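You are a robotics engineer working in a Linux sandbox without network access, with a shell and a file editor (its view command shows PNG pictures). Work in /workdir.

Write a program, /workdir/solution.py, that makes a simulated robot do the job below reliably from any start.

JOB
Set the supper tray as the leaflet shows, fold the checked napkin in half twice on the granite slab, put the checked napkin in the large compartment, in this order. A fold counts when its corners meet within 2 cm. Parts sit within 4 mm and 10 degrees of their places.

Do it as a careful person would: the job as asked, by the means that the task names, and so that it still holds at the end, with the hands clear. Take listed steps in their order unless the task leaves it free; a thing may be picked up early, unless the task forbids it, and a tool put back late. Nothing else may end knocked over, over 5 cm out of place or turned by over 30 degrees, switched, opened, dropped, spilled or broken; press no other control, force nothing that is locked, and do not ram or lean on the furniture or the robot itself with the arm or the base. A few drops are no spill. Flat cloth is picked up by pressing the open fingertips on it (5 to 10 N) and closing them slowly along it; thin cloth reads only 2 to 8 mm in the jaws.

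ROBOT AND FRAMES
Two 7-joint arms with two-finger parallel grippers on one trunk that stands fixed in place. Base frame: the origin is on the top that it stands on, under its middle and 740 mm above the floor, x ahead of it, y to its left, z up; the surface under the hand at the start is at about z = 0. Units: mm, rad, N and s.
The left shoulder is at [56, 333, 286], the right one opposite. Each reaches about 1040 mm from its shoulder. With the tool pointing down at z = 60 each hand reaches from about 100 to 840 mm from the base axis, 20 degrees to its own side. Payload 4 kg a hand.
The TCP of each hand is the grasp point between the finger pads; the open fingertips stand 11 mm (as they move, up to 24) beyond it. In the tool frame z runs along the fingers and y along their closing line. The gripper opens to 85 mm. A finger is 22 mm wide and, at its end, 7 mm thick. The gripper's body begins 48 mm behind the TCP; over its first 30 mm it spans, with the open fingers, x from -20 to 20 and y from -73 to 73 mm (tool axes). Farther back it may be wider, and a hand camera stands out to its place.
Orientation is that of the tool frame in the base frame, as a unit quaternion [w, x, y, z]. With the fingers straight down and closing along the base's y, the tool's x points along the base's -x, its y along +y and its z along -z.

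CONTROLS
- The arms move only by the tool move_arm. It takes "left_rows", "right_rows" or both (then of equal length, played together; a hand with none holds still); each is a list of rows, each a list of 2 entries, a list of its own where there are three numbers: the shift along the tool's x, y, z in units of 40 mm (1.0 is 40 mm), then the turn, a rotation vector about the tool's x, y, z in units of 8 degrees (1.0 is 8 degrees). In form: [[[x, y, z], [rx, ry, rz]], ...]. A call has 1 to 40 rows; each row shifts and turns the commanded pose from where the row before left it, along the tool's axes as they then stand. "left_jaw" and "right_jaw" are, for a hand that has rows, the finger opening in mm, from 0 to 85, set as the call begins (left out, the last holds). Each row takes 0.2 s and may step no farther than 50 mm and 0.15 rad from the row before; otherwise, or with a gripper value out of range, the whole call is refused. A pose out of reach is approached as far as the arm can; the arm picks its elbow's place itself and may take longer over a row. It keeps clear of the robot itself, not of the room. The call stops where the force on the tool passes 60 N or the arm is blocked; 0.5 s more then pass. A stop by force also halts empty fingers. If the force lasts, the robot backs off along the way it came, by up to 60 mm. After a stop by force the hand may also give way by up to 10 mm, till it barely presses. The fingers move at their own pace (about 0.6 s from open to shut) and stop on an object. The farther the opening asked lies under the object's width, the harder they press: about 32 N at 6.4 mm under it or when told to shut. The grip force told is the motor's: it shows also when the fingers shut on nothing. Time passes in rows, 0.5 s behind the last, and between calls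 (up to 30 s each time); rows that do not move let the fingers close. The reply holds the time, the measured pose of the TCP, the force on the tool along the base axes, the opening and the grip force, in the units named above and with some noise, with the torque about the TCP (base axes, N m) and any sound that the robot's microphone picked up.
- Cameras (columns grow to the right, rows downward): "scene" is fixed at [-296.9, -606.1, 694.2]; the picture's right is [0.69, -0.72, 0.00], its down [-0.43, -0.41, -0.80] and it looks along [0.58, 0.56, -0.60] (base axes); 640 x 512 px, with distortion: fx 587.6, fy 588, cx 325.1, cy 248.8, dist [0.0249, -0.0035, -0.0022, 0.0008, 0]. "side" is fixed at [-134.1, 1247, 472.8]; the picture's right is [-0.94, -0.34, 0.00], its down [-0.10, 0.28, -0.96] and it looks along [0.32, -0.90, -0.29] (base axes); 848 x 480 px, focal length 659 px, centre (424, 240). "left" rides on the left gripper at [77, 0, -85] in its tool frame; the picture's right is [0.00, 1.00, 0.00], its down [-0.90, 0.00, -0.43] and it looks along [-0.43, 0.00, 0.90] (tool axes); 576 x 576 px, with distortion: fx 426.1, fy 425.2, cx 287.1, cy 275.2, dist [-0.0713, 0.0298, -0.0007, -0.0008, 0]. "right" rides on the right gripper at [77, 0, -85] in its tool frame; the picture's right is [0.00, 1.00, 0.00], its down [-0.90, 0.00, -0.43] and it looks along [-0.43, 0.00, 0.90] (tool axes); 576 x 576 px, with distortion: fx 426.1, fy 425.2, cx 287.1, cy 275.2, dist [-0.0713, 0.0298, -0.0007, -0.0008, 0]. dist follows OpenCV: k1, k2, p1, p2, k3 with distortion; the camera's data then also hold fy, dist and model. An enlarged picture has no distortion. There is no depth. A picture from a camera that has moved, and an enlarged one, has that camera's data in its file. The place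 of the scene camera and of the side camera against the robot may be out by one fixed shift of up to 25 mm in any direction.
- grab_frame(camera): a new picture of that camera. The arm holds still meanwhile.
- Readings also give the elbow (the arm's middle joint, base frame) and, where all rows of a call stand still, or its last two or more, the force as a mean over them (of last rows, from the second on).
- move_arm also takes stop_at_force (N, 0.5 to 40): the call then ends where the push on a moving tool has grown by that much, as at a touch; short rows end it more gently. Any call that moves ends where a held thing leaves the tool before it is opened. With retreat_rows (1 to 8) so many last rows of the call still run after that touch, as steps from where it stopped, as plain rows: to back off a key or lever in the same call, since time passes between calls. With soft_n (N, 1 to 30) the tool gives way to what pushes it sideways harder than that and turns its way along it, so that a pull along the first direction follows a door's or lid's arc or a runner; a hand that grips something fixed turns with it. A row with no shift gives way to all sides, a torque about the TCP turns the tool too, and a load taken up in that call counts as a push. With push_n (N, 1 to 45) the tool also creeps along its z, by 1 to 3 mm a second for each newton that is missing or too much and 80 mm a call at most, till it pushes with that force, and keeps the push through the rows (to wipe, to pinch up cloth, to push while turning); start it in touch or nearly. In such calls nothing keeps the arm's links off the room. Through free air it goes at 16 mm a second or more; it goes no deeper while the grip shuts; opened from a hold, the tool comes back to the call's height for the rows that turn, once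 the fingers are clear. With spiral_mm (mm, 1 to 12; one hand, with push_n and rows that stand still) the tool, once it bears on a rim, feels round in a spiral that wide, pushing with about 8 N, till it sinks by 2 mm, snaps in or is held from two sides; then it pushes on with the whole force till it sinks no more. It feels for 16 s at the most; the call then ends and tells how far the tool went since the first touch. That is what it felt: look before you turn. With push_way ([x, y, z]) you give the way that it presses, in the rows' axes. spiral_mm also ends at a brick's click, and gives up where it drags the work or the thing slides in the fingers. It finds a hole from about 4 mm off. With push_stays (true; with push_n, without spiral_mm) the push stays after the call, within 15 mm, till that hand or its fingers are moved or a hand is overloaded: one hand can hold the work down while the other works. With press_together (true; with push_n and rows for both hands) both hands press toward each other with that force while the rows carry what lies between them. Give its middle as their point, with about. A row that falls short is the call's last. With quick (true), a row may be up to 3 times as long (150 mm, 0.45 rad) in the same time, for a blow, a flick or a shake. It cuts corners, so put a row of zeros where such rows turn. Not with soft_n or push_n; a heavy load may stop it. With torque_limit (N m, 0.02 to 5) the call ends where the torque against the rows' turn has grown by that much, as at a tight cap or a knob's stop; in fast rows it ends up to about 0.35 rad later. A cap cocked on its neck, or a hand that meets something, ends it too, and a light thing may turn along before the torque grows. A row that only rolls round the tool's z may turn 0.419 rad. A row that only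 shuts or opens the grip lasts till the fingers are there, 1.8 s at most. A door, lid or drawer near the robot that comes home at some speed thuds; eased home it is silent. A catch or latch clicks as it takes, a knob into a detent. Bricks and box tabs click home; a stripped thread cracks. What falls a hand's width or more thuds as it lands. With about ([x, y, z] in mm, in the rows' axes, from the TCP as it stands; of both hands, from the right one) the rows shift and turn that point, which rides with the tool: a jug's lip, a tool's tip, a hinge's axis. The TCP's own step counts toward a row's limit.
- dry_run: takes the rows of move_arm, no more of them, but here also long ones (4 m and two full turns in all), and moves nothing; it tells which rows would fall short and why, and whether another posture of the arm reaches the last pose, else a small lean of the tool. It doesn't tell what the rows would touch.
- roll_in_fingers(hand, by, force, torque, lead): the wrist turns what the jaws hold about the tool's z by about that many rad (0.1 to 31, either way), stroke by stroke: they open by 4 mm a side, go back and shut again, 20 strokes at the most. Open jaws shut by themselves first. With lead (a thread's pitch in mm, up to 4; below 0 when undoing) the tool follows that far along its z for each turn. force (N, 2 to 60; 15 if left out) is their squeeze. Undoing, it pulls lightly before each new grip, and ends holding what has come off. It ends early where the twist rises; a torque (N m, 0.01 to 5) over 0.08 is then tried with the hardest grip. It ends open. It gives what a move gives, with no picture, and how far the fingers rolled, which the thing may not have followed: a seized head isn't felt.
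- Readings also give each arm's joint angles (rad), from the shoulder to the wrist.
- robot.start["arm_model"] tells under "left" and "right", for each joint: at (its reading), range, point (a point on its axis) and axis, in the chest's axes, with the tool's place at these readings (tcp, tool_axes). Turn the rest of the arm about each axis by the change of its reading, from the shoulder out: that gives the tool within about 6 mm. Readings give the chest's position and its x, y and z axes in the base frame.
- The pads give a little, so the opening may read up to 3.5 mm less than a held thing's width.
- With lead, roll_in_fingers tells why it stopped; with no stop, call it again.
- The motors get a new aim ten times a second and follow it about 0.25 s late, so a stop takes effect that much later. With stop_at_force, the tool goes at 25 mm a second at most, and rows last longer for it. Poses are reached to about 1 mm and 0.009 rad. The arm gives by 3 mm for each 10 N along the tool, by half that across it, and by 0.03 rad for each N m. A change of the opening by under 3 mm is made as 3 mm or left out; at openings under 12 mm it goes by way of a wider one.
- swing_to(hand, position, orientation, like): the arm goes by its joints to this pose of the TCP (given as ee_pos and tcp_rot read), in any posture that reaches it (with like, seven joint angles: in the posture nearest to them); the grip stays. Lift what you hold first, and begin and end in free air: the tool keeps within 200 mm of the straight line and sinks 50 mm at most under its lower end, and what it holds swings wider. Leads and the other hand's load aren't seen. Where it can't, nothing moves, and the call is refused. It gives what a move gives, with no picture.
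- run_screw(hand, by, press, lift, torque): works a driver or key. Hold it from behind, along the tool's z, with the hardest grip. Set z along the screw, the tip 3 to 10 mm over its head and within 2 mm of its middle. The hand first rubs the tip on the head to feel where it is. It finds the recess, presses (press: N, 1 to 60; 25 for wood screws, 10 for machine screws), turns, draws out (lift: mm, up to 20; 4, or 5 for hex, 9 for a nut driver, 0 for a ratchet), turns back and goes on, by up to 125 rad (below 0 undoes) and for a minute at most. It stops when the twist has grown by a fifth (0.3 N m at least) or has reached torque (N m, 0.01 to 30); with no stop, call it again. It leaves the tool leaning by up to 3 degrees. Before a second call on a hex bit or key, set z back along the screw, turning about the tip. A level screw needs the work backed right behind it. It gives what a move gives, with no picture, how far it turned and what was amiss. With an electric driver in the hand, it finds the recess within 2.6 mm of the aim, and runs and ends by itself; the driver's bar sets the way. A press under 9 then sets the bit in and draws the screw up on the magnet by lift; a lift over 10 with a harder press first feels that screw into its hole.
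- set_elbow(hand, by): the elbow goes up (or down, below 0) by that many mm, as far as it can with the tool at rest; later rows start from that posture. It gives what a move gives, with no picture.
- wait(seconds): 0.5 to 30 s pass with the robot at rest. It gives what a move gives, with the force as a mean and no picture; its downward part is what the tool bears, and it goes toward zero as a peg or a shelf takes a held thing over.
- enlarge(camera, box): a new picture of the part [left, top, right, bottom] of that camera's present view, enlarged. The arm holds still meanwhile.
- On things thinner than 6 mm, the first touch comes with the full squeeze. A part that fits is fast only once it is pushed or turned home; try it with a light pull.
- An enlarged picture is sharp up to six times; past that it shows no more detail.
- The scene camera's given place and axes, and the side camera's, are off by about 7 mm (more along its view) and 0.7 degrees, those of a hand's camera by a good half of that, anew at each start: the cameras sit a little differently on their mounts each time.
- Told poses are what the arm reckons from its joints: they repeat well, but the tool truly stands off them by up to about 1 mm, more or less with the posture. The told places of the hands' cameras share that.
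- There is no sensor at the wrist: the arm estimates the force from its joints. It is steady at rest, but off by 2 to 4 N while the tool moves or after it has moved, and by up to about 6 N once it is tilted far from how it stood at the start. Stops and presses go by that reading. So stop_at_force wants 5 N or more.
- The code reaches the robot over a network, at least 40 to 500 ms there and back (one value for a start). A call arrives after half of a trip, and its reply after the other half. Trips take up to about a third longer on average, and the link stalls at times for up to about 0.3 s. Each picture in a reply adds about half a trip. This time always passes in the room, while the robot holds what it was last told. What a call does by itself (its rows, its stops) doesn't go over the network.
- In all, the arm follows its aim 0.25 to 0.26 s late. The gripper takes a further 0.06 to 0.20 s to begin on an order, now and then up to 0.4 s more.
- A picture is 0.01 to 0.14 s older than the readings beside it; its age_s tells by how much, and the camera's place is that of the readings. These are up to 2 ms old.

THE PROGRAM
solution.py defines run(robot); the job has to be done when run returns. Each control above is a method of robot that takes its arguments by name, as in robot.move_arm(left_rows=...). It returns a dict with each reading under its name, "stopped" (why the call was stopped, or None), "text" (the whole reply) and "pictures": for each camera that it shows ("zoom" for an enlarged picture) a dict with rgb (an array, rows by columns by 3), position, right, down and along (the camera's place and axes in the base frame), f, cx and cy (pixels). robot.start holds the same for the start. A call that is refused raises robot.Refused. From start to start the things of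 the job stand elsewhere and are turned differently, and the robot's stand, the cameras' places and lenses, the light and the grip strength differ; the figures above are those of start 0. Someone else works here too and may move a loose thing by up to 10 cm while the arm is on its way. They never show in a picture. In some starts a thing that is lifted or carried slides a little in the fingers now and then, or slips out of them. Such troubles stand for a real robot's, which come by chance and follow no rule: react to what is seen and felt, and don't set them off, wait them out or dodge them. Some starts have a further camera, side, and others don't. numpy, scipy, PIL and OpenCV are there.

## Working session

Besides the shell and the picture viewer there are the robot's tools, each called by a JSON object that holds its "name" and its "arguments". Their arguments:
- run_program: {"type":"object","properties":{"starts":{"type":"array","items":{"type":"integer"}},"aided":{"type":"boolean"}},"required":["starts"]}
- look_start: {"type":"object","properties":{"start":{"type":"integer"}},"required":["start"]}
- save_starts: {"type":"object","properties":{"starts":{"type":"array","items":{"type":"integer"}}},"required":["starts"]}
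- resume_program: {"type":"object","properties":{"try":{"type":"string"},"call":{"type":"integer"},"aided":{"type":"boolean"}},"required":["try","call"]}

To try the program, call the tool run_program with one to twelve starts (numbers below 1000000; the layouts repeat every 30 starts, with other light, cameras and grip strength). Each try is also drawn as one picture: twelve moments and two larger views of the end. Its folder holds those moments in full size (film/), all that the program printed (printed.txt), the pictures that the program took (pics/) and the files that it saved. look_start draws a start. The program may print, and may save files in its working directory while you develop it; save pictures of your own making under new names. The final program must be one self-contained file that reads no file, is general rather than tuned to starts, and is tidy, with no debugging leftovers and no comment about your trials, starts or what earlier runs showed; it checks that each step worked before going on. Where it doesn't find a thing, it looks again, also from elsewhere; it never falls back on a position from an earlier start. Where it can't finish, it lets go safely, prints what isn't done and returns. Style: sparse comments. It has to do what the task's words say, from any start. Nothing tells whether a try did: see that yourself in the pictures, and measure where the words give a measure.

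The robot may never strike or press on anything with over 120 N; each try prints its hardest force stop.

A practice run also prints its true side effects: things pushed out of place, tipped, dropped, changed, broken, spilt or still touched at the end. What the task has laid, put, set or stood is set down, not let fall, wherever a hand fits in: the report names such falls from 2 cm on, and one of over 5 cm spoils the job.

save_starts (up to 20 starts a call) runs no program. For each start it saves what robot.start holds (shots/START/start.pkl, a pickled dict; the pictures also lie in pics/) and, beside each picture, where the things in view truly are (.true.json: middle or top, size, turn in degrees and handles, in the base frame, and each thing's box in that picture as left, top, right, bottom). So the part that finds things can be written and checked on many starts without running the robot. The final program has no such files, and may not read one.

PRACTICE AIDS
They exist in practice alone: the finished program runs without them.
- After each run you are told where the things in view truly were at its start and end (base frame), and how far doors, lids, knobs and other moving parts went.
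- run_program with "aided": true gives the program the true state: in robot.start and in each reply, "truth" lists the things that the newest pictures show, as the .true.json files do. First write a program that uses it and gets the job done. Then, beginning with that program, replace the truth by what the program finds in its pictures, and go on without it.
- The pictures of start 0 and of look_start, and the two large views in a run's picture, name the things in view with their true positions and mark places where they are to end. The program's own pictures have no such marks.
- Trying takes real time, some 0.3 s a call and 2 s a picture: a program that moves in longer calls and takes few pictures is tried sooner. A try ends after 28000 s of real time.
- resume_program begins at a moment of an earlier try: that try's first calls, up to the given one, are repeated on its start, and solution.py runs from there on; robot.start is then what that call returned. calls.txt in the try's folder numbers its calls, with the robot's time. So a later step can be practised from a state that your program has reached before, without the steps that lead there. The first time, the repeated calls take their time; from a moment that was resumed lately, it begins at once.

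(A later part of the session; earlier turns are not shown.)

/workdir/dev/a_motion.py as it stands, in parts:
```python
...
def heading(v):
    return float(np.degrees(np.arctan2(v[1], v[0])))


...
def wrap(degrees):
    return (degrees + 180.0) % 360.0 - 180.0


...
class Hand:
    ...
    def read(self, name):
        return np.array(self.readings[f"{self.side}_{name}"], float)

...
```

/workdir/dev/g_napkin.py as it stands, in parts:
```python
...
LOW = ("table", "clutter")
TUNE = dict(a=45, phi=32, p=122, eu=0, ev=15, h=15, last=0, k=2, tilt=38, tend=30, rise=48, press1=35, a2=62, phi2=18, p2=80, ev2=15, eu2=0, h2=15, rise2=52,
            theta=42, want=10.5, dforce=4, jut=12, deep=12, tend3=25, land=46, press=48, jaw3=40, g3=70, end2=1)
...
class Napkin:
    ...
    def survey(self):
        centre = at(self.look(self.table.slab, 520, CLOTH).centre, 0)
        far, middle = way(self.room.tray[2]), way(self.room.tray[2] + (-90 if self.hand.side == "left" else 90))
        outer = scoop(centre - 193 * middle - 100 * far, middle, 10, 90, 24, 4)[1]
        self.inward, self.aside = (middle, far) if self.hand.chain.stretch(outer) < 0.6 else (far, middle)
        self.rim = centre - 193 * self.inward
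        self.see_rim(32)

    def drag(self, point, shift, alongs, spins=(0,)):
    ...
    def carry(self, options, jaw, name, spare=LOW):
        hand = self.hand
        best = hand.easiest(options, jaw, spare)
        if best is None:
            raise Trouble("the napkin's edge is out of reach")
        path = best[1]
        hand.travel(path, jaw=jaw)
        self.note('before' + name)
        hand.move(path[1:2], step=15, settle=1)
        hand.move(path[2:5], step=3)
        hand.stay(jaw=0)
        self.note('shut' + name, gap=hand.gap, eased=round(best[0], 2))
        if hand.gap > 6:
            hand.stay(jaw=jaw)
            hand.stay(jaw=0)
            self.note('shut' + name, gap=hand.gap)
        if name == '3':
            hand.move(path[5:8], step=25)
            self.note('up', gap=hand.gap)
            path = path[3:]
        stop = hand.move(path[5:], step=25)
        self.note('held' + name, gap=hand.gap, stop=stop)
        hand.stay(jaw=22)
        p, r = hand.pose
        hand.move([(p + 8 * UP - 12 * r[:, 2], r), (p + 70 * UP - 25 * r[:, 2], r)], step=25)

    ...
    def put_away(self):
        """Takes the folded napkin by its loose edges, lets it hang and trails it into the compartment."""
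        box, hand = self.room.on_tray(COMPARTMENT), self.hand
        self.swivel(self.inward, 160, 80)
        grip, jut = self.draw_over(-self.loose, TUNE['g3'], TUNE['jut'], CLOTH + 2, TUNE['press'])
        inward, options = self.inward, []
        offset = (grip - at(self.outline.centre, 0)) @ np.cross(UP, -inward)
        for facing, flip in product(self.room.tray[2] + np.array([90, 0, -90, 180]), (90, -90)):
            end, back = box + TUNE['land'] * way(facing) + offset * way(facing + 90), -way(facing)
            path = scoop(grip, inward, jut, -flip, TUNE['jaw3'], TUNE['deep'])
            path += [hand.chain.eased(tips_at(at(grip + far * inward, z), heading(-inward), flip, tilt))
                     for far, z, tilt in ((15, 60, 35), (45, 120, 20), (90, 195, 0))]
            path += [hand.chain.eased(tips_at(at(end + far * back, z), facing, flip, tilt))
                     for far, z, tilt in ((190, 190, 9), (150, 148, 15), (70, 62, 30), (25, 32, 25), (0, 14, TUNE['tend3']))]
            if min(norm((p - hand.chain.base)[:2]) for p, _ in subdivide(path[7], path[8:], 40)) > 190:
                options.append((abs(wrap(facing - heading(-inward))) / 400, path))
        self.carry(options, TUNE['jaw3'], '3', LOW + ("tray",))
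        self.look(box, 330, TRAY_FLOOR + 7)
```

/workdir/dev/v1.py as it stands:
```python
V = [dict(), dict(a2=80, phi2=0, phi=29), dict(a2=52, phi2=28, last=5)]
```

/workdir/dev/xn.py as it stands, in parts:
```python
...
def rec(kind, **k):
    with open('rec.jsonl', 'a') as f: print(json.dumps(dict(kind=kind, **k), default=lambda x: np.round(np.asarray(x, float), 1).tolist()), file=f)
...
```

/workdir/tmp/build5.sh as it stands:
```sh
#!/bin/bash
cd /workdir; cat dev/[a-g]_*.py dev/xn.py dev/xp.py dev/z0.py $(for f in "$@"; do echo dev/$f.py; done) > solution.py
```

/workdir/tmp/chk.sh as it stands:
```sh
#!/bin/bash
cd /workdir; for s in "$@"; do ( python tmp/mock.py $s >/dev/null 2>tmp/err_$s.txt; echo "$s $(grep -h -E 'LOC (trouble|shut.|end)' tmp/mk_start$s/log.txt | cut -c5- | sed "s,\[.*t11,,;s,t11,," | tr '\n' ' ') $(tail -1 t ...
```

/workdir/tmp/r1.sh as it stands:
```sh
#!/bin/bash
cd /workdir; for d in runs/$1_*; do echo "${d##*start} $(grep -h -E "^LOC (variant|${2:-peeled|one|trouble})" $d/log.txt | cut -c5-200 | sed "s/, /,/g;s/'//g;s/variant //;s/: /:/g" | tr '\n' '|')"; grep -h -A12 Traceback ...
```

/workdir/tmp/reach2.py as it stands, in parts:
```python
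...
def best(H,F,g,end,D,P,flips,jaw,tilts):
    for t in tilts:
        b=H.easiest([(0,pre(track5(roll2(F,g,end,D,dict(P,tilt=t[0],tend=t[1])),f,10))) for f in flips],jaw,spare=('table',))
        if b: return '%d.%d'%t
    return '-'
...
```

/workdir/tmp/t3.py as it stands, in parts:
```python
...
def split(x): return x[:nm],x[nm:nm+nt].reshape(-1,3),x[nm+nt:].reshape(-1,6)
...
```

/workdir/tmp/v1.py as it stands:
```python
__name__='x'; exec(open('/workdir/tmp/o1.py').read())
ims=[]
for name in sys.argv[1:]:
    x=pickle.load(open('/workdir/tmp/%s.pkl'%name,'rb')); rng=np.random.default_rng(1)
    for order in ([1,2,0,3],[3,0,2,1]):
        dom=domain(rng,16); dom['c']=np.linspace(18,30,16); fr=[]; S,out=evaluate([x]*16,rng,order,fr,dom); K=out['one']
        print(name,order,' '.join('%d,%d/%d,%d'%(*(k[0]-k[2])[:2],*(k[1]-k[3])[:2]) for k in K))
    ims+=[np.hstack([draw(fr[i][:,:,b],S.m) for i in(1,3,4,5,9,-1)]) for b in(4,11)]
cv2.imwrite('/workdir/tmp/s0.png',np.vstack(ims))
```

View /workdir/tmp/m1.png

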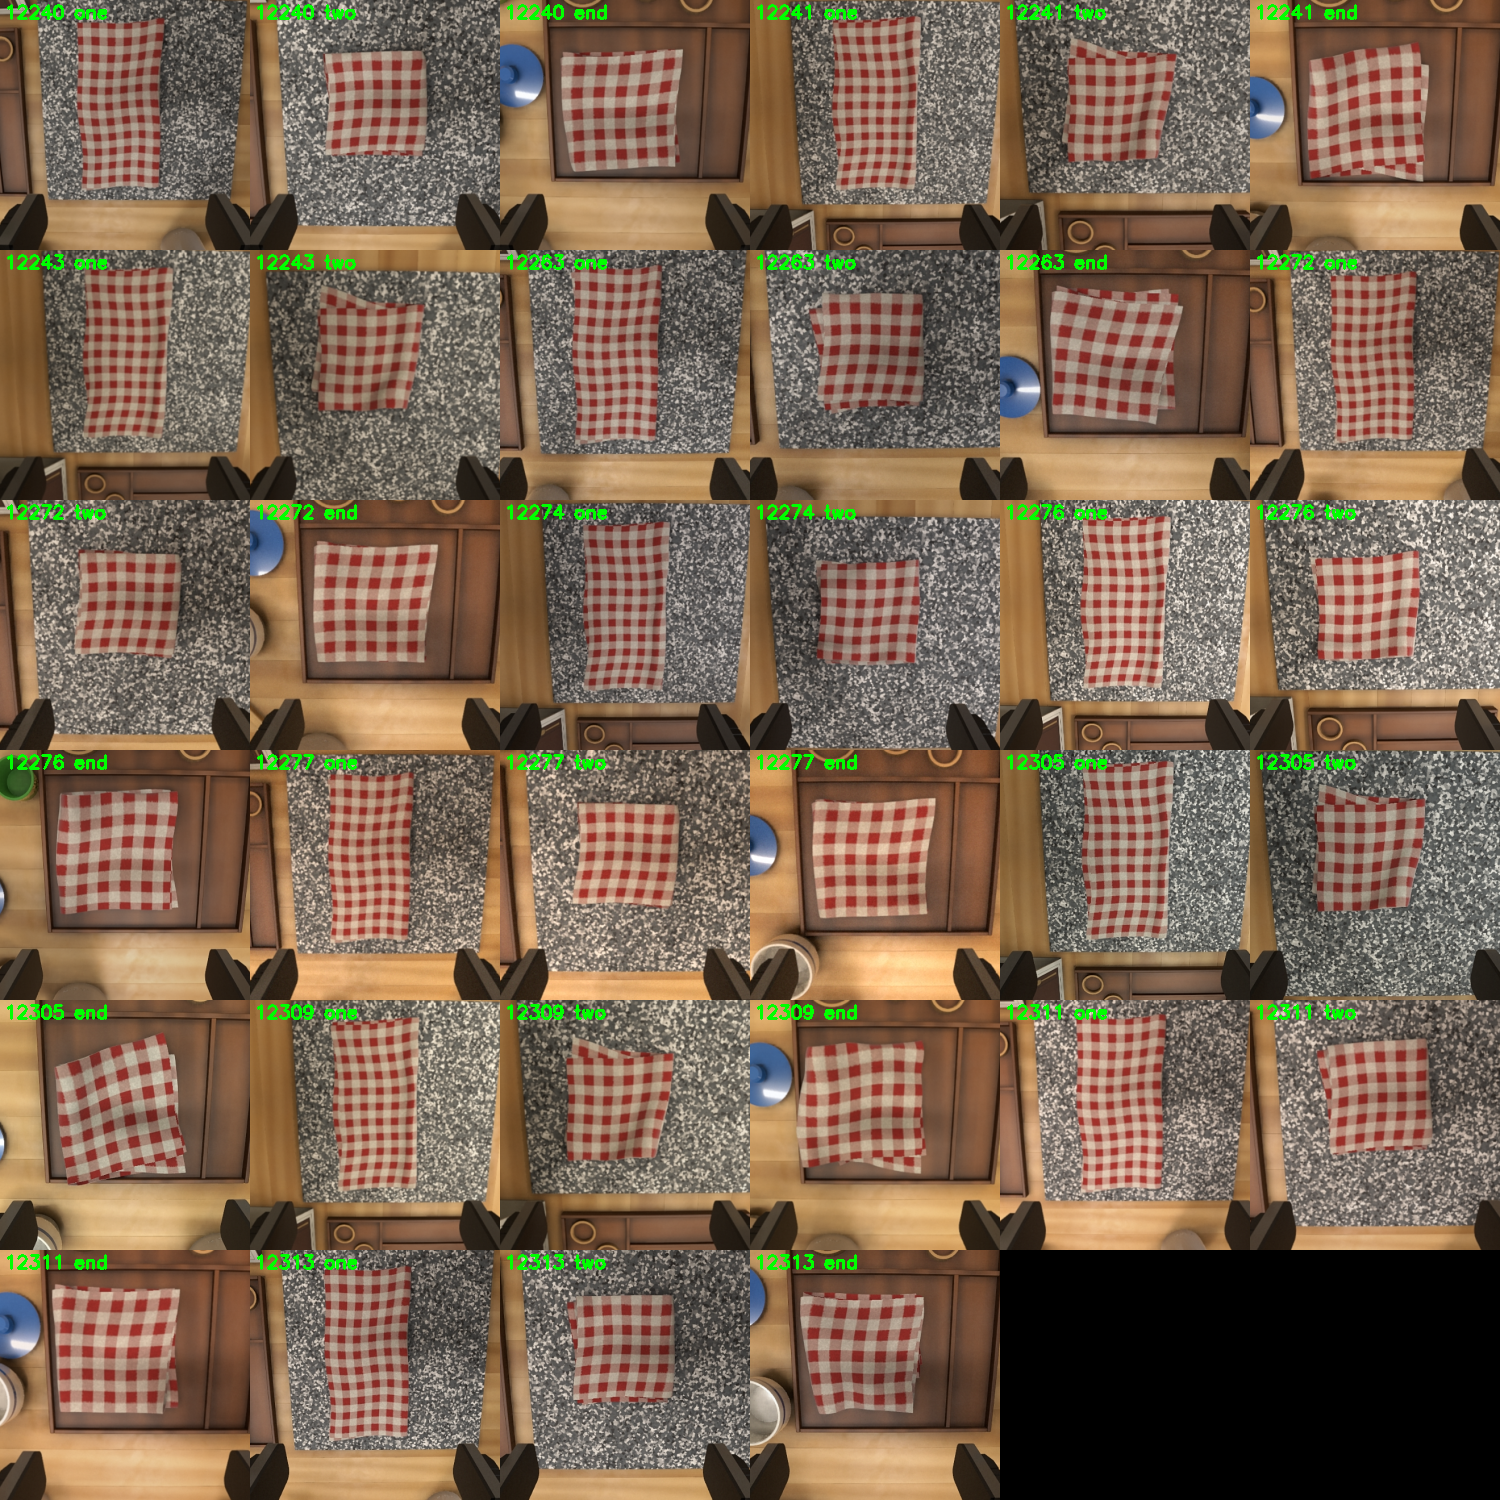

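```bash
cd /workdir && bash tmp/r1.sh 049 'held1|one|turned|before2|held2|two'; cat dev/c_cloth.py; cat dev/xn.py | head -135
```

```text
12240 0 {}|held1 [-8,7] [2,4] t36 {gap:1.5}|one [-2,5] [2,5] t26 {size:[161,318]}|turned [6,4] [5,-2] t25 {yaw:-3.3}|before2 [5,3] [5,-2] t25 {rim:-0.4,jut:[13,18]}|held2 [0,6] [-5,-2] [-11,0] sp 13 t37 {gap:2.0}|two [-3,5] [-9,-1] [-15,1] sp 15 t35 {size:[157,161]}|turned [4,-2] [11,3] [16,1] sp 16 t35 {yaw:1.8}|
12241 1 {}|held1 [-13,13] [11,1] t46 {gap:1.6}|one [-1,4] [11,1] t27 {size:[319,158]}|turned [4,1] [1,-10] t27 {yaw:2.0}|before2 [4,2] [1,-10] t27 {rim:-2.0,jut:[8,12]}|held2 [2,3] [0,-29] [1,-17] sp 32 t44 {gap:2.0}|two [3,1] [-5,-30] [-4,-18] sp 32 t44 {size:[170,155]}|turned [-2,-1] [4,32] [4,20] sp 34 t45 {yaw:0.2}|
12243 3 {}|held1 [-8,3] [15,-1] t32 {gap:1.7}|one [0,1] [15,-1] t27 {size:[318,158]}|turned [0,1] [-1,-16] t27 {yaw:2.5}|before2 [1,1] [-1,-16] t27 {rim:-3.0,jut:[9,10]}|held2 [4,3] [0,-33] [3,-17] sp 36 t39 {gap:2.1}|two [5,1] [-3,-34] [0,-18] sp 36 t40 {size:[172,159]}|
12263 23 {}|held1 [-7,16] [-8,10] t40 {gap:1.6}|one [-2,11] [-8,9] t25 {size:[160,320]}|turned [10,4] [9,8] t24 {yaw:-3.4}|before2 [10,3] [9,7] t24 {rim:-1.5,jut:[8,18]}|held2 [-5,4] [-10,-16] [-21,-22] sp 31 t35 {gap:2.0}|two [-6,2] [-11,-16] [-22,-22] sp 31 t29 {size:[168,160]}|turned [6,-2] [11,16] [23,23] sp 33 t29 {yaw:1.5}|
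12272 2 {a2:80,phi2:0,phi:29}|held1 [-13,8] [-2,5] t38 {gap:1.6}|one [-5,6] [-2,5] t25 {size:[319,161]}|turned [5,6] [5,2] t25 {yaw:-3.6}|before2 [5,6] [5,2] t25 {rim:-0.7,jut:[14,19]}|held2 [1,7] [-6,4] [-13,1] sp 15 t39 {gap:1.9}|two [1,7] [-7,6] [-14,4] sp 15 t32 {size:[157,157]}|turned [2,-4] [9,-4] [16,-2] sp 16 t30 {yaw:1.6}|
12274 4 {a2:80,phi2:0,phi:29}|held1 [-8,0] [18,-2] t31 {gap:1.6}|one [0,-1] [18,-2] t27 {size:[319,158]}|turned [-1,0] [-1,-18] t27 {yaw:2.8}|before2 [-1,0] [-1,-19] t27 {rim:-1.4,jut:[11,10]}|held2 [-40,56] [7,-8] [8,12] sp 80 t40 {gap:2.0}|two [-39,58] [8,-5] [9,14] sp 79 t34 {size:[161,158]}|
12276 6 {a2:80,phi2:0,phi:29}|held1 [-9,8] [9,2] t36 {gap:1.7}|one [0,4] [9,2] t27 {size:[321,157]}|turned [5,1] [2,-9] t27 {yaw:2.6}|before2 [4,0] [2,-9] t27 {rim:-2.3,jut:[4,8]}|held2 [1,1] [9,-3] [4,7] sp 11 t44 {gap:2.0}|two [2,0] [9,-3] [4,7] sp 11 t44 {size:[159,159]}|turned [-2,0] [-9,3] [-5,-7] sp 11 t44 {yaw:-0.4}|
12277 7 {a2:80,phi2:0,phi:29}|held1 [-10,10] [-6,8] t35 {gap:1.7}|one [-3,8] [-6,8] t25 {size:[160,320]}|turned [8,4] [8,6] t25 {yaw:-2.6}|before2 [8,5] [8,6] t24 {rim:-0.8,jut:[10,18]}|held2 [-7,0] [-10,-1] [-19,-8] sp 21 t35 {gap:2.1}|two [-6,5] [-10,6] [-19,-1] sp 19 t34 {size:[155,156]}|turned [6,-4] [10,-5] [19,1] sp 19 t32 {yaw:-0.0}|
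12305 5 {a2:52,phi2:28,last:5}|held1 [-7,7] [8,3] t32 {gap:1.4}|one [0,4] [8,3] t27 {size:[158,320]}|turned [4,0] [3,-8] t27 {yaw:1.8}|before2 [3,1] [3,-8] t27 {rim:-2.5,jut:[11,14]}|held2 [4,1] [-2,-31] [-3,-20] sp 33 t46 {gap:2.2}|two [5,1] [-5,-30] [-6,-20] sp 33 t45 {size:[169,156]}|turned [-4,-1] [5,31] [7,20] sp 33 t45 {yaw:-2.3}|
12309 9 {a2:52,phi2:28,last:5}|held1 [-9,12] [9,3] t43 {gap:1.5}|one [3,7] [9,4] t27 {size:[320,158]}|turned [6,-2] [3,-9] t27 {yaw:4.8}|before2 [7,-3] [3,-9] t27 {rim:-1.0,jut:[6,13]}|held2 [9,-1] [3,-32] [1,-21] sp 32 t46 {gap:2.1}|two [0,-2] [-11,-31] [-13,-20] sp 33 t46 {size:[169,156]}|turned [0,2] [11,32] [13,21] sp 34 t47 {yaw:-0.5}|
12311 11 {a2:52,phi2:28,last:5}|held1 [-11,9] [-2,6] t39 {gap:1.6}|one [-4,7] [-1,6] t26 {size:[160,318]}|turned [7,6] [5,1] t25 {yaw:-4.4}|before2 [7,5] [6,1] t25 {rim:-0.7,jut:[9,16]}|held2 [-1,5] [4,-2] [-3,-5] sp 10 t36 {gap:2.0}|two [-3,5] [-3,-1] [-10,-4] sp 11 t31 {size:[162,157]}|turned [2,-4] [2,2] [9,5] sp 11 t30 {yaw:-1.8}|
12313 13 {a2:52,phi2:28,last:5}|held1 [-9,12] [-4,7] t38 {gap:1.7}|one [-3,8] [-4,7] t25 {size:[160,319]}|turned [8,4] [6,4] t25 {yaw:-3.1}|before2 [8,3] [7,3] t24 {rim:-0.6,jut:[7,15]}|held2 [-3,4] [-4,-6] [-11,-10] sp 16 t33 {gap:2.0}|two [-2,2] [-6,-6] [-13,-10] sp 16 t31 {size:[157,163]}|turned [2,-2] [5,5] [12,9] sp 15 t32 {yaw:-0.7}|


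class Outline:
    """The napkin's outline: four sides, each a curve round a rectangle."""

    def __init__(self, centre, yaw, sides):
        self.sides = sides
        self.corners = []
        for k in range(4):
            (a, b), (c, d) = sides[k][[-8, -1]], sides[(k + 1) % 4][[7, 0]]
            ahead, back = unit(unit(b - a) + way(yaw + 90 * k + 90)), unit(unit(d - c) + way(yaw + 90 * k))
            self.corners.append(b + ahead * np.linalg.solve(np.array([ahead[:2], -back[:2]]).T, (d - b)[:2])[0])
        self.corners = np.array(self.corners)
        self.centre, self.yaw = centre, yaw
        self.points = np.concatenate([np.vstack([s, c]) for s, c in zip(sides, self.corners)])
        self.size = np.array([np.median(sides[k] @ way(yaw + 90 * k)) - np.median(sides[k + 2] @ way(yaw + 90 * k))
                              for k in (0, 1)])

    def edge(self, near, inward):
        """The point of the outline that lies in line with `near` along `inward`."""
        side = self.sides[int(np.round(wrap(heading(-inward) - self.yaw) / 90)) % 4]
        aside = np.abs((side - near) @ np.cross(UP, inward))
        return near + inward * np.mean((side[aside < aside.min() + 9] - near) @ inward)


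def see_napkin(view, near, half=270):
    """The outline of the checked cloth near a point, or None."""
    points = grid(near, 0, half)
    rgb, free = view.sample(points, view.colours(0.9)), view.sample(points, view.free) > 0
    red, green, blue = np.moveaxis(rgb + 1, -1, 0)
    checks = ((red - 2 * green + blue) / (red + green + blue) > 0.22) & (red > 1.9 * green) & (red > 40) & free
    checks = cv2.morphologyEx(checks.astype(np.uint8), cv2.MORPH_OPEN, disc(2))
    count, labels = cv2.connectedComponents(cv2.dilate(checks, disc(15)))
    if count < 2:
        return None
    cloth = checks * (labels == 1 + np.argmax(np.bincount(labels[checks > 0])[1:]))
    if cloth.sum() < 1500:
        return None
    middle, size, yaw = cv2.minAreaRect(points[cloth > 0][:, :2].astype(np.float32))
    centre, size = at(middle, near[2]), np.array(size) / 2

    # A colour table learnt inside and outside the red checks tells cloth from ground.
    hull = cv2.fillConvexPoly(np.zeros_like(checks), cv2.convexHull(cv2.findNonZero(cloth)), 1)
    away = cv2.distanceTransform(1 - hull, cv2.DIST_L2, 3)
    shade = np.log(rgb + 1)
    cells = np.stack([(shade[..., 0] - shade[..., 1]) * 30 + 8, (shade[..., 1] - shade[..., 2]) * 30 + 12,
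                      shade[..., 1] * 9 - 15], axis=-1)
    cells = np.ravel_multi_index(tuple(np.moveaxis(cells.astype(int), -1, 0)), (64, 40, 40), mode="clip")
    inside, outside = (ndimage.gaussian_filter(np.bincount(cells[m], minlength=102400).reshape(64, 40, 40)
                                               / max(m.sum(), 1), 1.0).ravel()
                       for m in ((hull > 0) & free, (away > 14) & (away < 45) & free))
    vote = ((inside - outside) / (inside + outside + 2e-6))[cells].astype(np.float32) * free

    sides, seen = [], []
    for k in range(4):
        out, depth, length = yaw + 90 * k, size[k % 2], size[1 - k % 2]
        band = grid(centre + (depth - 10) * way(out), out, (36, max(length - 12, 12)))
        cell = (band - points[0, 0]).astype(np.float32)
        votes = cv2.remap(vote, cell[..., 1], cell[..., 0], cv2.INTER_LINEAR)
        gain = ndimage.gaussian_filter1d(np.cumsum(votes, axis=0), 7, axis=1, mode="nearest")
        best = ndimage.gaussian_filter1d(np.argmax(gain, axis=0) + 0.5, 4, mode="nearest")
        sides.append((band[0] + best[:, None] * way(out))[::3])
        seen.append(view.sample((sides[-1] + 4 * way(out))[None], view.free).mean())
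    outline = Outline(centre, yaw, sides)
    outline.whole = min(seen) > 0.9
    return outline


def see_rim(view, near, inward, reach):
    """The slab's edge within `reach` of a guess, as a point and the way in; None if it doesn't show."""
    band = grid(at(near, SLAB_TOP), heading(-inward), (reach, 180))
    free = view.sample(band, view.free) > 0
    red, yellow = hues(view.sample(band, view.balanced(0.8)) + 1e-3)
    vote = np.clip(np.hypot(red, yellow) / 0.26 - 1, -1, 1) * free
    found = np.argmax(ndimage.uniform_filter1d(np.cumsum(vote, axis=0), 9, axis=1), axis=0) + 0.5
    along = np.arange(len(found)) - 180
    seen = (found > 2) & (found < 2 * reach - 2) & free[np.minimum(found.astype(int) + 4, 2 * reach), along + 180]
    lines = np.array(list(product(np.arange(-0.1, 0.1, 0.005), range(2 * reach))))
    close = (np.abs(lines[:, :1] * along + lines[:, 1:] - found) < 1.5) & seen
    close = close[np.argmax(close.sum(axis=1))]
    if close.sum() < 70:
        return None
    slope, middle = np.polyfit(along[close], found[close], 1)
    return at(near, 0) + (reach - middle) * inward, way(heading(inward) - np.degrees(slope))

import os, time, pickle
from itertools import combinations
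np.set_printoptions(precision=1, suppress=True, linewidth=200)
LOG = open('log.txt', 'a')
def log(*a): print(*a, file=LOG, flush=True)
def start_no(): return int(os.getcwd().split('start')[-1].split('_')[0])
_call = Hand.call
TRUTH = {}
def _logged(self, control, **k):
    t = time.time()
    r = _call(self, control, **k); h = self.side
    for x in r.get('truth', []): TRUTH[x['name']] = x
    if h+'_ee_pos' in r:
        known = ('_ee_pos','_tcp_rot','_ft_force','_torque','_finger_gap','_grasp_force','_joint angles','_elbow','chest','time','joints allow','mean force','stops so far')
        extra = [l[:200] for l in r['text'].split('\n') if not any(x in l.split(':')[0] for x in known)]
        log('%.1f' % r['time'], control, h, {a: (len(v) if 'rows' in a and not isinstance(v, int) else v) for a, v in k.items() if a not in ('hand','position','orientation','like')}, '->', r[h+'_ee_pos'], 'F', r[h+'_ft_force'], 'T', r[h+'_torque'], 'gap', r[h+'_finger_gap'], r[h+'_grasp_force'], 'q', np.round(r[h+'_joint angles'], 2).tolist(), extra or '', 'real %.1f' % (time.time()-t))
    return r
Hand.call = _logged
def zoom_at(H, cam, P, size):
    c = H.robot.start['pictures'][cam]
    d = np.array(P, float) - c['position']; z = d @ c['along']
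    u, v = c['cx'] + c['f']*(d @ c['right'])/z, c['cy'] + c['f']*(d @ c['down'])/z
    h, w = c['rgb'].shape[:2]; a = min(w/2, size/2*c['f']/z); b = a*h/w
    u = np.clip(u, a, w-a); v = np.clip(v, b, h-b)
    return H.call('enlarge', camera=cam, box=[int(x) for x in (u-a, v-b, u+a, v+b)])['pictures']['zoom']
def own(): return np.array(TRUTH['checked napkin']['own_corners'])
def setup(robot, sides=('right',)):
    for x in robot.start['truth']: TRUTH[x['name']] = x
    slab = np.array(TRUTH['granite slab']['top']); tray = slab + [-14, 370, 0]
    room = Room(); room.tray = np.array([tray[0], tray[1], -1.0]); room.leaflets = [(at(np.array(TRUTH['leaflet']['centre']) - [96, -2, 0], 0), -1.0, 212) if 'leaflet' in TRUTH else (at(tray + [193, 46, 0], 0), -1.0, 232), (at(tray + [193, 820, 0], 0), -1.0, 235)]
    for n, r, h in (('soup cup', 42, 68), ('soup cup cover', 42, 34), ('salt pot', 17, 54), ('pepper pot', 17, 54), ('relish dish', 26, 32)):
        if n in TRUTH: room.posts[n] = [(TRUTH[n]['centre'][:2], r, h)]
    rd = dict(robot.start); hands = {s: Hand(robot, rd, room, s) for s in ('left', 'right')}
    L = hands['left']; L.travel([L.cartesian([118, 420, 350, 0, 0, 0])])
    H = hands['right']; b = heading(H.chain.base - tray)
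    views = [H.look_at(at(tray, 12), 440, [b + o + d for d in (0, -20, 20, -40, 40)], raise_by=6) for o in (-80, 0, 80)]
    room.tray, H.mount, q = fit_tray(views, room.tray, H.mount, True)
    log('calibrated', room.tray, H.mount.round(2).tolist(), q)
    pickle.dump(H.mount, open('mount.pkl', 'wb'))
    return hands, slab
def look_cloth(H, near, dist, tag, z=9.5):
    V = H.look_at(at(near, z), dist, [89, 179, 269, 359]); O = see_napkin(V, at(near, z))
    log('PIC', tag, 'size', O.size, 'whole', O.whole)
    return O
class Fr:
    def __init__(s, K1, u, v, order): s.K1, s.u, s.v, s.order = at(K1, 0), u, v, list(order)
    def P(s, a, b): return s.K1 + a*s.u + b*s.v
    def n(s, f): return np.sin(np.radians(f))*s.u + np.cos(np.radians(f))*s.v
    def hd(s, f): return heading(s.n(f))
    def note(s, tag):
        t = TRUTH['checked napkin']; c = own()[s.order]
        L = np.array([[round((k - s.K1) @ s.u), round((k - s.K1) @ s.v), k[2]] for k in c]).astype(int)
        log('LOC', tag, L.tolist(), 'top', int(t['top_z']), t['lies_open'], (L[0]-L[2])[:2].tolist(), (L[1]-L[3])[:2].tolist(), 'sp', int(max(norm(a-b) for a, b in combinations(c, 2)))); return c
def track5(pts, flip, z0):
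    out = []
    for p, h, hd, t, *r in pts:
        R = turn(np.cross(UP, way(hd)), t) @ turn(way(hd), r[0] if r else 0) @ tool(hd + flip)
        out.append((at(p, z0 + h) - TIP*R[:, 2], R))
    return out
def rollpath(F, g, end, D, phi1, h, k, last, tilt, t0=0, tend=30, roll=0, rise=45, hend=12, hd0=0):
    D0 = norm(at(end - g, 0)); f0 = np.degrees(np.arctan2((end-g) @ F.u, (end-g) @ F.v))
    pts = [(g, 0, F.hd(hd0), t0, roll), (g + 0.3*rise*F.n(0), 0.6*rise, F.hd(hd0*0.7 + k*phi1*0.3), t0 + (tilt-t0)*0.6, roll*0.6), (g + 0.9*rise*F.n(phi1/2), rise, F.hd(hd0*0.3 + k*phi1*0.7), tilt, roll*0.3), (g + D*F.n(phi1), 30 + (h-20), F.hd(k*phi1), tilt)]
    for s in np.linspace(0, 1, 7)[1:]:
        f = phi1 + (f0-phi1)*s
        pts.append((g + (D + (D0-D)*s)*F.n(f), h if s < 0.9 else hend, F.hd(k*phi1*(1-s) + last*s), min(tilt, tend + 45*(1-s))))
    return pts
def pinch(H, pose, jaw, force=7, lift=0.0):
    p, R = pose; p = p + (TIP - reach_of_tips(jaw))*R[:, 2] + lift*UP
    H.move([(p + 2*UP, R)], step=20, jaw=jaw)
    H.stay(3, push_n=force)
    H.stay(2, push_n=force, jaw=0)
    log('pinched', H.gap)
def release(H, v, kind, z0, opening=22):
    H.stay(1, jaw=opening)
    p, R = H.pose
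    if kind == 0:
        H.move([(p + 8*UP - 12*R[:, 2], R), (p - 25*R[:, 2] + 70*UP, R)], step=25)
    else:
        low = (hand_points(int(opening))[:40*3] @ R.T + p)[:, 2].min()
        low = (hand_points(int(opening)) @ R.T + p)[:, 2].min()
        p = p + (z0 + 1.5 - low)*UP
        H.move([(p, R), (p + kind*v, R), (p + (kind + 10)*v + 70*UP, R)], step=12)
import json
def rec(kind, **k):
    with open('rec.jsonl', 'a') as f: print(json.dumps(dict(kind=kind, **k), default=lambda x: np.round(np.asarray(x, float), 1).tolist()), file=f)
def loc(F): return np.array([[(k - F.K1) @ F.u, (k - F.K1) @ F.v, k[2]] for k in own()[F.order]])
def roll2(F, g, end, D, P):
    phi, h, k, last, tilt, rise, hd0 = (P[x] for x in 'phi h k last tilt rise hd0'.split()); t0 = P.get('t0', 0)
    D0 = norm(at(end - g, 0)); f0 = np.degrees(np.arctan2((end-g) @ F.u, (end-g) @ F.v)); y1 = k*phi - hd0
    pts = [(g, 0, F.hd(hd0), t0), (g + 0.3*rise*F.n(hd0), 0.6*rise, F.hd(hd0*0.7 + y1*0.3), t0 + (tilt-t0)*0.6), (g + 0.9*rise*F.n((phi + hd0)/2), rise, F.hd(hd0*0.3 + y1*0.7), tilt), (g + D*F.n(phi), 10 + h, F.hd(y1), tilt, P['roll']*0.5)]
    for s in np.linspace(0, 1, 7)[1:]:
        f = phi + (f0-phi)*s; b = np.sin(np.pi*s)
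        pts.append((g + (D + (D0-D)*s + P['bulge']*b)*F.n(f), h if s < 0.9 else P.get('hend', 12), F.hd(k*phi*(1-s) + last*s - hd0 + P['ymid']*b), min(tilt, P.get('tend', 30) + 45*(1-s)), P['roll']*(b if s > 0.5 else 0.5 + b/2)))
    return pts
def pinch2(H, F, inner, hd, flip, jaw, dh, force, still, ztop):
    """inner: where the inner finger's face stands."""
    n = way(hd); tl = lambda g: -np.degrees(np.arcsin(min(dh/max(g, 14), 0.14)))
    p, R = track5([(inner - jaw/2*n, -dh/2, hd, tl(jaw))], flip, ztop)[0]
    p = p + (TIP - reach_of_tips(jaw))*R[:, 2]
    H.move([(p + 2*UP, R)], step=20, jaw=jaw, settle=1)
    H.stay(3, push_n=force)
    gs = [jaw] + [g for g in np.arange(jaw - 8, 13, -8)] + [0]
    for g0, g1 in zip(gs, gs[1:]):
        R = H.pose[1]
        shift = R.T @ (n*(g0 - g1)/2*still*(1 if g1 else 0.5)) - [0, 0, reach_of_tips(g1) - reach_of_tips(g0)]
        spin = R.T @ np.cross(UP, n)*(tl(g1) - tl(g0))
        H.rows([[(shift/40).tolist(), (spin/8).tolist()], STILL], jaw=g1, push_n=force)
    log('pinched', H.gap)
def feasible(H, W, gap=0):
    if os.environ.get("DBG"): log("feas", H.room.clearance(W, gap, ("table",)), H.chain.follow(H.joints[None], subdivide(H.pose, W, 40)), H.joints.round(2).tolist())
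    return H.room.clearance(W, gap, ('table',)) > 5 and H.chain.follow(H.joints[None], subdivide(H.pose, W, 40))[0] < 0.97
def errs(F, tag, **k):
    L = loc(F); log('LOC', tag, L[:, :2].round().astype(int).tolist(), 'top', int(TRUTH['checked napkin']['top_z']), (L[0]-L[2])[:2].round().astype(int).tolist(), (L[1]-L[3])[:2].round().astype(int).tolist(),
        'sp', int(max(norm((a-b)[:2]) for a, b in combinations(L, 2))), k or ''); rec(tag, K=L, **k); return L
def rub(H, p, d, force, z=10.5, jaw=0):
    d = at(d, 0); hd = heading(d)
    path = lambda f: [(at(p, z + 45 + TIP), tool(hd + f)), (at(p, z + 3 + TIP), tool(hd + f)), (at(p + d, z + TIP), tool(hd + f)), (at(p + d, z + 45 + TIP), tool(hd + f))]
    b = H.easiest([(abs(H.polar(path(f)[0])[3] - H.polar(H.pose)[3])/900, path(f)) for f in (0, 90, 180, -90)], jaw, spare=('table',))
    if b is None: log('LOC unreachable rub'); return
    W = b[1]; H.travel(W, jaw=jaw); H.move(W[1:2], step=25); H.stay(3, push_n=force); q, R = H.pose
    H.move([(q + d, R)], step=6, push_n=force, settle=1); q, R = H.pose
    H.move([(q + 45*UP, R)], step=25)
def straddle(H, pose, jaw, force):
    p, R = pose; p = p + (TIP - reach_of_tips(jaw))*R[:, 2]
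    H.move([(p + 2*UP, R)], step=20, jaw=jaw, settle=1); H.stay(3, push_n=force)
    gs = [jaw] + [g for g in np.arange(jaw - 12, 13, -12)] + [0]
    for g0, g1 in zip(gs, gs[1:]):
        H.rows([[[0, 0, -(reach_of_tips(g1) - reach_of_tips(g0))/40], [0, 0, 0]], STILL], jaw=g1, push_n=force)
    log('pinched', H.gap)
```

```bash
cd /workdir && cat > tmp/mv.py <<'E'
import sys, json, glob, numpy as np
for d in sorted(glob.glob(f'runs/{sys.argv[1]}_*')):
    try: R = [json.loads(l) for l in open(d + '/rec.jsonl')]
    except Exception: continue
    g = lambda t: next((np.array(r['K'])[:, :2] for r in R if r['kind'] == t), None)
    out = d.split('start')[-1] + ' %2d' % (int(d.split('start')[-1]) % 30)
    for a, b, idx in (('before1', 'held1', (2, 3)), ('held1', 'one', (2, 3)), ('before2', 'shut2', (0, 1, 2, 3)), ('shut2', 'held2', (1, 3)), ('held2', 'two', (1, 3))):
        A, B = g(a), g(b)
        if A is not None and B is not None: out += f' | {b}: ' + ' '.join(str(np.round(B[i] - A[i]).astype(int).tolist()).replace(' ', '') for i in idx)
    print(out)
E
python tmp/mv.py 049; python tmp/mv.py 048
```

```text
12240  0 | held1: [-4,2] [-4,2] | one: [0,0] [0,0] | shut2: [4,10] [0,0] [3,6] [0,0] | held2: [-4,0] [-4,-1] | two: [0,0] [0,0]
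12241  1 | held1: [1,-2] [0,-2] | one: [0,0] [0,0] | shut2: [7,2] [0,0] [5,4] [0,0] | held2: [-10,-26] [-8,-24] | two: [0,0] [0,0]
12243  3 | held1: [-1,-1] [-1,0] | one: [0,0] [0,0] | shut2: [7,3] [0,1] [5,3] [0,0] | held2: [-10,-29] [-8,-28] | two: [0,0] [0,0]
12263 23 | held1: [-5,2] [-4,2] | one: [0,0] [0,0] | shut2: [5,7] [0,0] [6,4] [0,0] | held2: [-18,-4] [-17,-6] | two: [0,0] [0,0]
12272  2 | held1: [-5,2] [-4,2] | one: [0,0] [0,0] | shut2: [4,4] [0,0] [4,3] [0,0] | held2: [3,6] [2,4] | two: [0,0] [1,0]
12274  4 | held1: [-1,0] [-1,1] | one: [0,0] [0,0] | shut2: [4,5] [0,0] [2,3] [0,0] | held2: [0,-1] [0,0] | two: [0,1] [0,0]
12276  6 | held1: [-1,-3] [1,-2] | one: [0,0] [0,0] | shut2: [2,4] [0,0] [2,3] [0,0] | held2: [3,-1] [0,0] | two: [0,0] [0,0]
12277  7 | held1: [-3,2] [-3,1] | one: [0,0] [0,0] | shut2: [4,5] [0,0] [3,5] [0,0] | held2: [1,1] [0,0] | two: [0,0] [0,0]
12305  5 | held1: [0,-1] [-1,0] | one: [0,0] [0,0] | shut2: [12,1] [0,0] [7,2] [0,0] | held2: [-10,-27] [-8,-24] | two: [0,1] [0,0]
12309  9 | held1: [1,-3] [0,-2] | one: [0,0] [0,0] | shut2: [6,2] [0,0] [8,3] [0,0] | held2: [-10,-26] [-9,-24] | two: [0,0] [0,0]
12311 11 | held1: [-4,2] [-5,2] | one: [0,0] [0,-1] | shut2: [1,15] [0,0] [1,10] [0,0] | held2: [-8,-4] [-10,-5] | two: [0,0] [0,0]
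12313 13 | held1: [-5,2] [-4,2] | one: [0,0] [0,0] | shut2: [2,14] [0,0] [2,9] [0,0] | held2: [-7,-4] [-8,-4] | two: [0,0] [0,0]
11880  0
11881  1 | held1: [0,-1] [-1,0] | one: [0,0] [0,0] | shut2: [6,3] [0,0] [6,2] [0,0] | held2: [11,2] [8,2] | two: [0,0] [1,0]
11883  3 | held1: [-1,-1] [-1,1] | one: [0,0] [0,0] | shut2: [12,2] [0,0] [7,3] [0,0] | held2: [1,0] [0,0] | two: [0,0] [0,0]
11903 23
11912  2 | held1: [-4,3] [-2,1] | one: [0,0] [0,0] | shut2: [2,12] [0,0] [2,10] [0,0] | held2: [0,1] [0,1] | two: [0,0] [0,0]
11914  4 | held1: [-1,0] [-1,1] | one: [0,0] [0,0] | shut2: [14,5] [0,0] [5,6] [0,0] | held2: [1,0] [1,0] | two: [0,0] [0,0]
11916  6 | held1: [1,-5] [2,-5] | one: [0,0] [0,0] | shut2: [11,2] [0,0] [8,3] [0,0] | held2: [2,0] [1,0] | two: [0,0] [0,0]
11917  7 | held1: [-5,3] [-3,1] | one: [0,0] [0,0] | shut2: [2,13] [0,0] [3,9] [0,0] | held2: [1,4] [1,4] | two: [0,0] [0,0]
11945  5 | held1: [0,-1] [-1,0] | one: [-1,0] [0,0] | shut2: [5,5] [0,0] [7,8] [0,0] | held2: [1,0] [1,1] | two: [-1,0] [-1,0]
11949  9 | held1: [0,-1] [-1,0] | one: [0,0] [0,0] | shut2: [14,2] [1,0] [7,2] [0,0] | held2: [1,0] [1,0] | two: [0,0] [0,0]
11951 11
11953 13
```

```bash
cd /workdir && cat dev/xp.py; sed -i "s/(('before1', 'held1', (2, 3)),/(('before1', 'shut1', (0, 1, 2, 3)), ('before1', 'held1', (2, 3)),/" tmp/mv.py; python tmp/mv.py 049 | cut -c1-90; python - <<'E'
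import json, glob, numpy as np
for d in sorted(glob.glob('/workdir/runs/049_*')):
    R = [json.loads(l) for l in open(d + '/rec.jsonl')]
    K = np.array(next(r['K'] for r in R if r['kind'] == 'before1'))
    print(d[-5:], (K - K[0]).round().tolist())
E
```

```text
NAMES = dict(cup='soup cup', cover='soup cup cover', dish='relish dish', salt='salt pot', pepper='pepper pot', spoon='beech soup spoon')
COUNT = [0]; LAST = {}; HELD = [None]; TAG = ['']
_logged2 = Hand.call
def tpose(n):
    t = TRUTH[NAMES[n]]; return at(t['centre'], t['foot_top_z'][0]), turn(UP, t['yaw'] + 90)
def _watch(self, control, **k):
    try: r = _logged2(self, control, **k)
    except self.robot.Refused as e: log('LOC refused', control, e); raise
    COUNT[0] += 1
    if r.get('stopped') and 'stop_at_force' not in k: log('LOC stopped', r['stopped'])
    if 'spiral_mm' in k: log('LOC spiral', [l for l in r['text'].split('\n') if 'spiral' in l or 'touch' in l or 'felt' in l])
    for n, t in TRUTH.items():
        if 'centre' not in t or n in ('empanada', 'checked napkin'): continue
        s = np.array([*t['centre'], t.get('yaw', 0), t.get('tilt', 0)], float)
        if HELD[0] and n == NAMES[HELD[0]]: pass
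        elif n in LAST and (norm((s - LAST[n])[:3]) > 2.5 or s[4] - LAST[n][4] > 3): log('LOC moved', n, LAST[n], s, 'call', COUNT[0], control, self.pose[0])
        LAST[n] = s
    return r
Hand.call = _watch
_picture = Hand.picture
def _tagged(self):
    v = _picture(self)
    with open('views.pkl', 'ab') as f: pickle.dump(dict(tag=TAG[0], call=COUNT[0], side=self.side, pose=self.pose, gap=self.gap, mount=self.mount, wood=self.wood, truth=dict(TRUTH), tray=self.room.tray), f)
    return v
Hand.picture = _tagged
def trace(owner, name, show=None, tag=True):
    f = getattr(owner, name) if owner else globals()[name]
    def g(*a, **k):
        old = TAG[0]; part = next((x for x in a if isinstance(x, Part)), None) or next((x.part for x in a if isinstance(x, Move)), None)
        if tag: TAG[0] = name + (' ' + part.name if part else '')
        if name == 'put': HELD[0] = part.name
        try: r = f(*a, **k)
        except Trouble as e: log('LOC trouble in', name, e); raise
        finally:
            TAG[0] = old
            if name == 'put': HELD[0] = None
        if show:
            text = show(r, part, *a)
            if text is not None: log('LOC', name, part.name if part else '', text, '#%d' % COUNT[0])
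        return r
    setattr(owner, name, g) if owner else globals().__setitem__(name, g)
def err(part): return (part.pose[0] - tpose(part.name)[0]) if NAMES[part.name] in TRUTH else None
trace(Table, 'overview'); trace(Table, 'use', lambda r, p, T, h: (h.side, T.room.tray, h.mount) if r else None)
trace(Table, 'survey', lambda r, p, T, o: ([l[0] for l in T.room.leaflets], [(q.name, q.pose[0][:2]) for q in T.parts]))
trace(Table, 'look_for'); trace(Table, 'take', lambda r, p, T, m: None if r else (r, m.hand.gap, err(p))); trace(Table, 'put', lambda r, p, T, m: None if r else r)
trace(Table, 'sits', lambda r, p, T, h, _: (bool(r), 'off', (p.pose[0] - T.place_of(p))[:2], 'true', NAMES[p.name] in TRUTH and (tpose(p.name)[0] - T.place_of(p, np.array([*TRUTH['supper tray']['centre'][:2], TRUTH['supper tray']['yaw'] + 90])), TRUTH[NAMES[p.name]]['tilt'], TRUTH[NAMES[p.name]]['yaw'])))
trace(Table, 'see_tray', lambda r, p, T, v, span: r - T.room.tray if norm(r - T.room.tray) > 3 or norm(r - T.room.tray) == 0 else None, False)
trace(Hand, 'travel', None, False)
trace(None, 'plan_move', lambda r, p, *a: None if r else 'none')
12240  0 | shut1: [5,9] [-1,0] [0,0] [0,0] | held1: [-4,2] [-4,2] | one: [0,0] [0,0] | shu
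12241  1 | shut1: [16,5] [0,-3] [0,0] [0,0] | held1: [1,-2] [0,-2] | one: [0,0] [0,0] | sh
12243  3 | shut1: [14,4] [0,-2] [0,0] [-1,0] | held1: [-1,-1] [-1,0] | one: [0,0] [0,0] | 
12263 23 | shut1: [5,11] [-1,0] [0,0] [1,0] | held1: [-5,2] [-4,2] | one: [0,0] [0,0] | sh
12272  2 | shut1: [5,11] [-1,-1] [0,0] [1,0] | held1: [-5,2] [-4,2] | one: [0,0] [0,0] | s
12274  4 | shut1: [11,4] [-1,-1] [0,0] [0,1] | held1: [-1,0] [-1,1] | one: [0,0] [0,0] | s
12276  6 | shut1: [13,4] [0,-1] [0,0] [0,0] | held1: [-1,-3] [1,-2] | one: [0,0] [0,0] | s
12277  7 | shut1: [5,10] [-1,0] [0,0] [0,0] | held1: [-3,2] [-3,1] | one: [0,0] [0,0] | sh
12305  5 | shut1: [17,5] [-1,-3] [0,0] [-1,0] | held1: [0,-1] [-1,0] | one: [0,0] [0,0] | 
12309  9 | shut1: [14,3] [-1,-2] [0,0] [0,0] | held1: [1,-3] [0,-2] | one: [0,0] [0,0] | s
12311 11 | shut1: [6,9] [0,0] [0,0] [0,0] | held1: [-4,2] [-5,2] | one: [0,0] [0,-1] | shu
12313 13 | shut1: [6,12] [-1,0] [0,0] [0,0] | held1: [-5,2] [-4,2] | one: [0,0] [0,0] | sh
12240 [[0.0, 0.0, 0.0], [323.0, -10.0, 0.0], [4.0, 323.0, 1.0], [326.0, 314.0, 1.0]]
12241 [[0.0, 0.0, 0.0], [0.0, 324.0, -4.0], [323.0, -6.0, 1.0], [323.0, 316.0, 1.0]]
12243 [[0.0, 0.0, 0.0], [4.0, 324.0, 0.0], [323.0, -10.0, 1.0], [328.0, 312.0, 1.0]]
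12263 [[0.0, 0.0, 0.0], [323.0, -10.0, 0.0], [4.0, 324.0, 1.0], [325.0, 314.0, 1.0]]
12272 [[0.0, 0.0, 0.0], [323.0, -4.0, 1.0], [-1.0, 324.0, 1.0], [320.0, 319.0, 1.0]]
12274 [[0.0, 0.0, 0.0], [-1.0, 323.0, -4.0], [324.0, -4.0, 1.0], [322.0, 318.0, 1.0]]
12276 [[0.0, 0.0, 0.0], [2.0, 323.0, -1.0], [323.0, -8.0, 1.0], [325.0, 314.0, 1.0]]
12277 [[0.0, 0.0, 0.0], [323.0, -11.0, 0.0], [5.0, 323.0, 1.0], [326.0, 313.0, 1.0]]
12305 [[0.0, 0.0, 0.0], [1.0, 324.0, -3.0], [323.0, -5.0, 2.0], [324.0, 316.0, 2.0]]
12309 [[0.0, 0.0, 0.0], [-3.0, 323.0, -5.0], [324.0, -1.0, 1.0], [319.0, 321.0, 1.0]]
12311 [[0.0, 0.0, 0.0], [323.0, -6.0, 1.0], [0.0, 324.0, 1.0], [322.0, 318.0, 1.0]]
12313 [[0.0, 0.0, 0.0], [323.0, -7.0, 1.0], [2.0, 324.0, 1.0], [323.0, 317.0, 1.0]]
```

```bash
cd /workdir && python - <<'E'
s = open('dev/g_napkin.py').read()
s = s.replace("a2=62, phi2=18, p2=80, ev2=15, eu2=0,", "a2=68, phi2=0, p2=80, ev2=21, eu2=3,").replace("land=46", "land=54")
s = s.replace("        self.rim = centre - 193 * self.inward\n", "        self.rim = centre - 193 * self.inward\n        TUNE['eu'] = 4 if self.inward is far else -2\n")
s = s.replace("options.append((abs(wrap(facing - heading(-inward))) / 400, path))", "options.append((abs(wrap(facing - heading(-inward))) / 400, path, round(facing)))")
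s = s.replace("eased=round(best[0], 2))", "eased=round(float(best[0]), 2), f=best[2:] or None)")
open('dev/g_napkin.py', 'w').write(s)
E
echo "V = [dict(a2=68), dict(a2=60), dict(a2=68, rise2=38, h2=12)]" > dev/v1.py; bash tmp/build5.sh z5 v1; MOCK=1 bash tmp/chk.sh 12600 12603 | tail -12
```

```text
12600 shut1  {'gap': 4.0, 'eased': 0.1} shut2  {'gap': 4.0, 'eased': 0.0} shut3  {'gap': 4.0, 'eased': 0.0, 'f': (-91,)} end  {'off': [69, -403], 'size': [161, 161]}  
12603 shut1  {'gap': 4.0, 'eased': 0.6} shut2  {'gap': 4.0, 'eased': 0.4} shut3  {'gap': 4.0, 'eased': 0.23, 'f': (-91,)} end  {'off': [69, -403], 'size': [161, 161]}  
```

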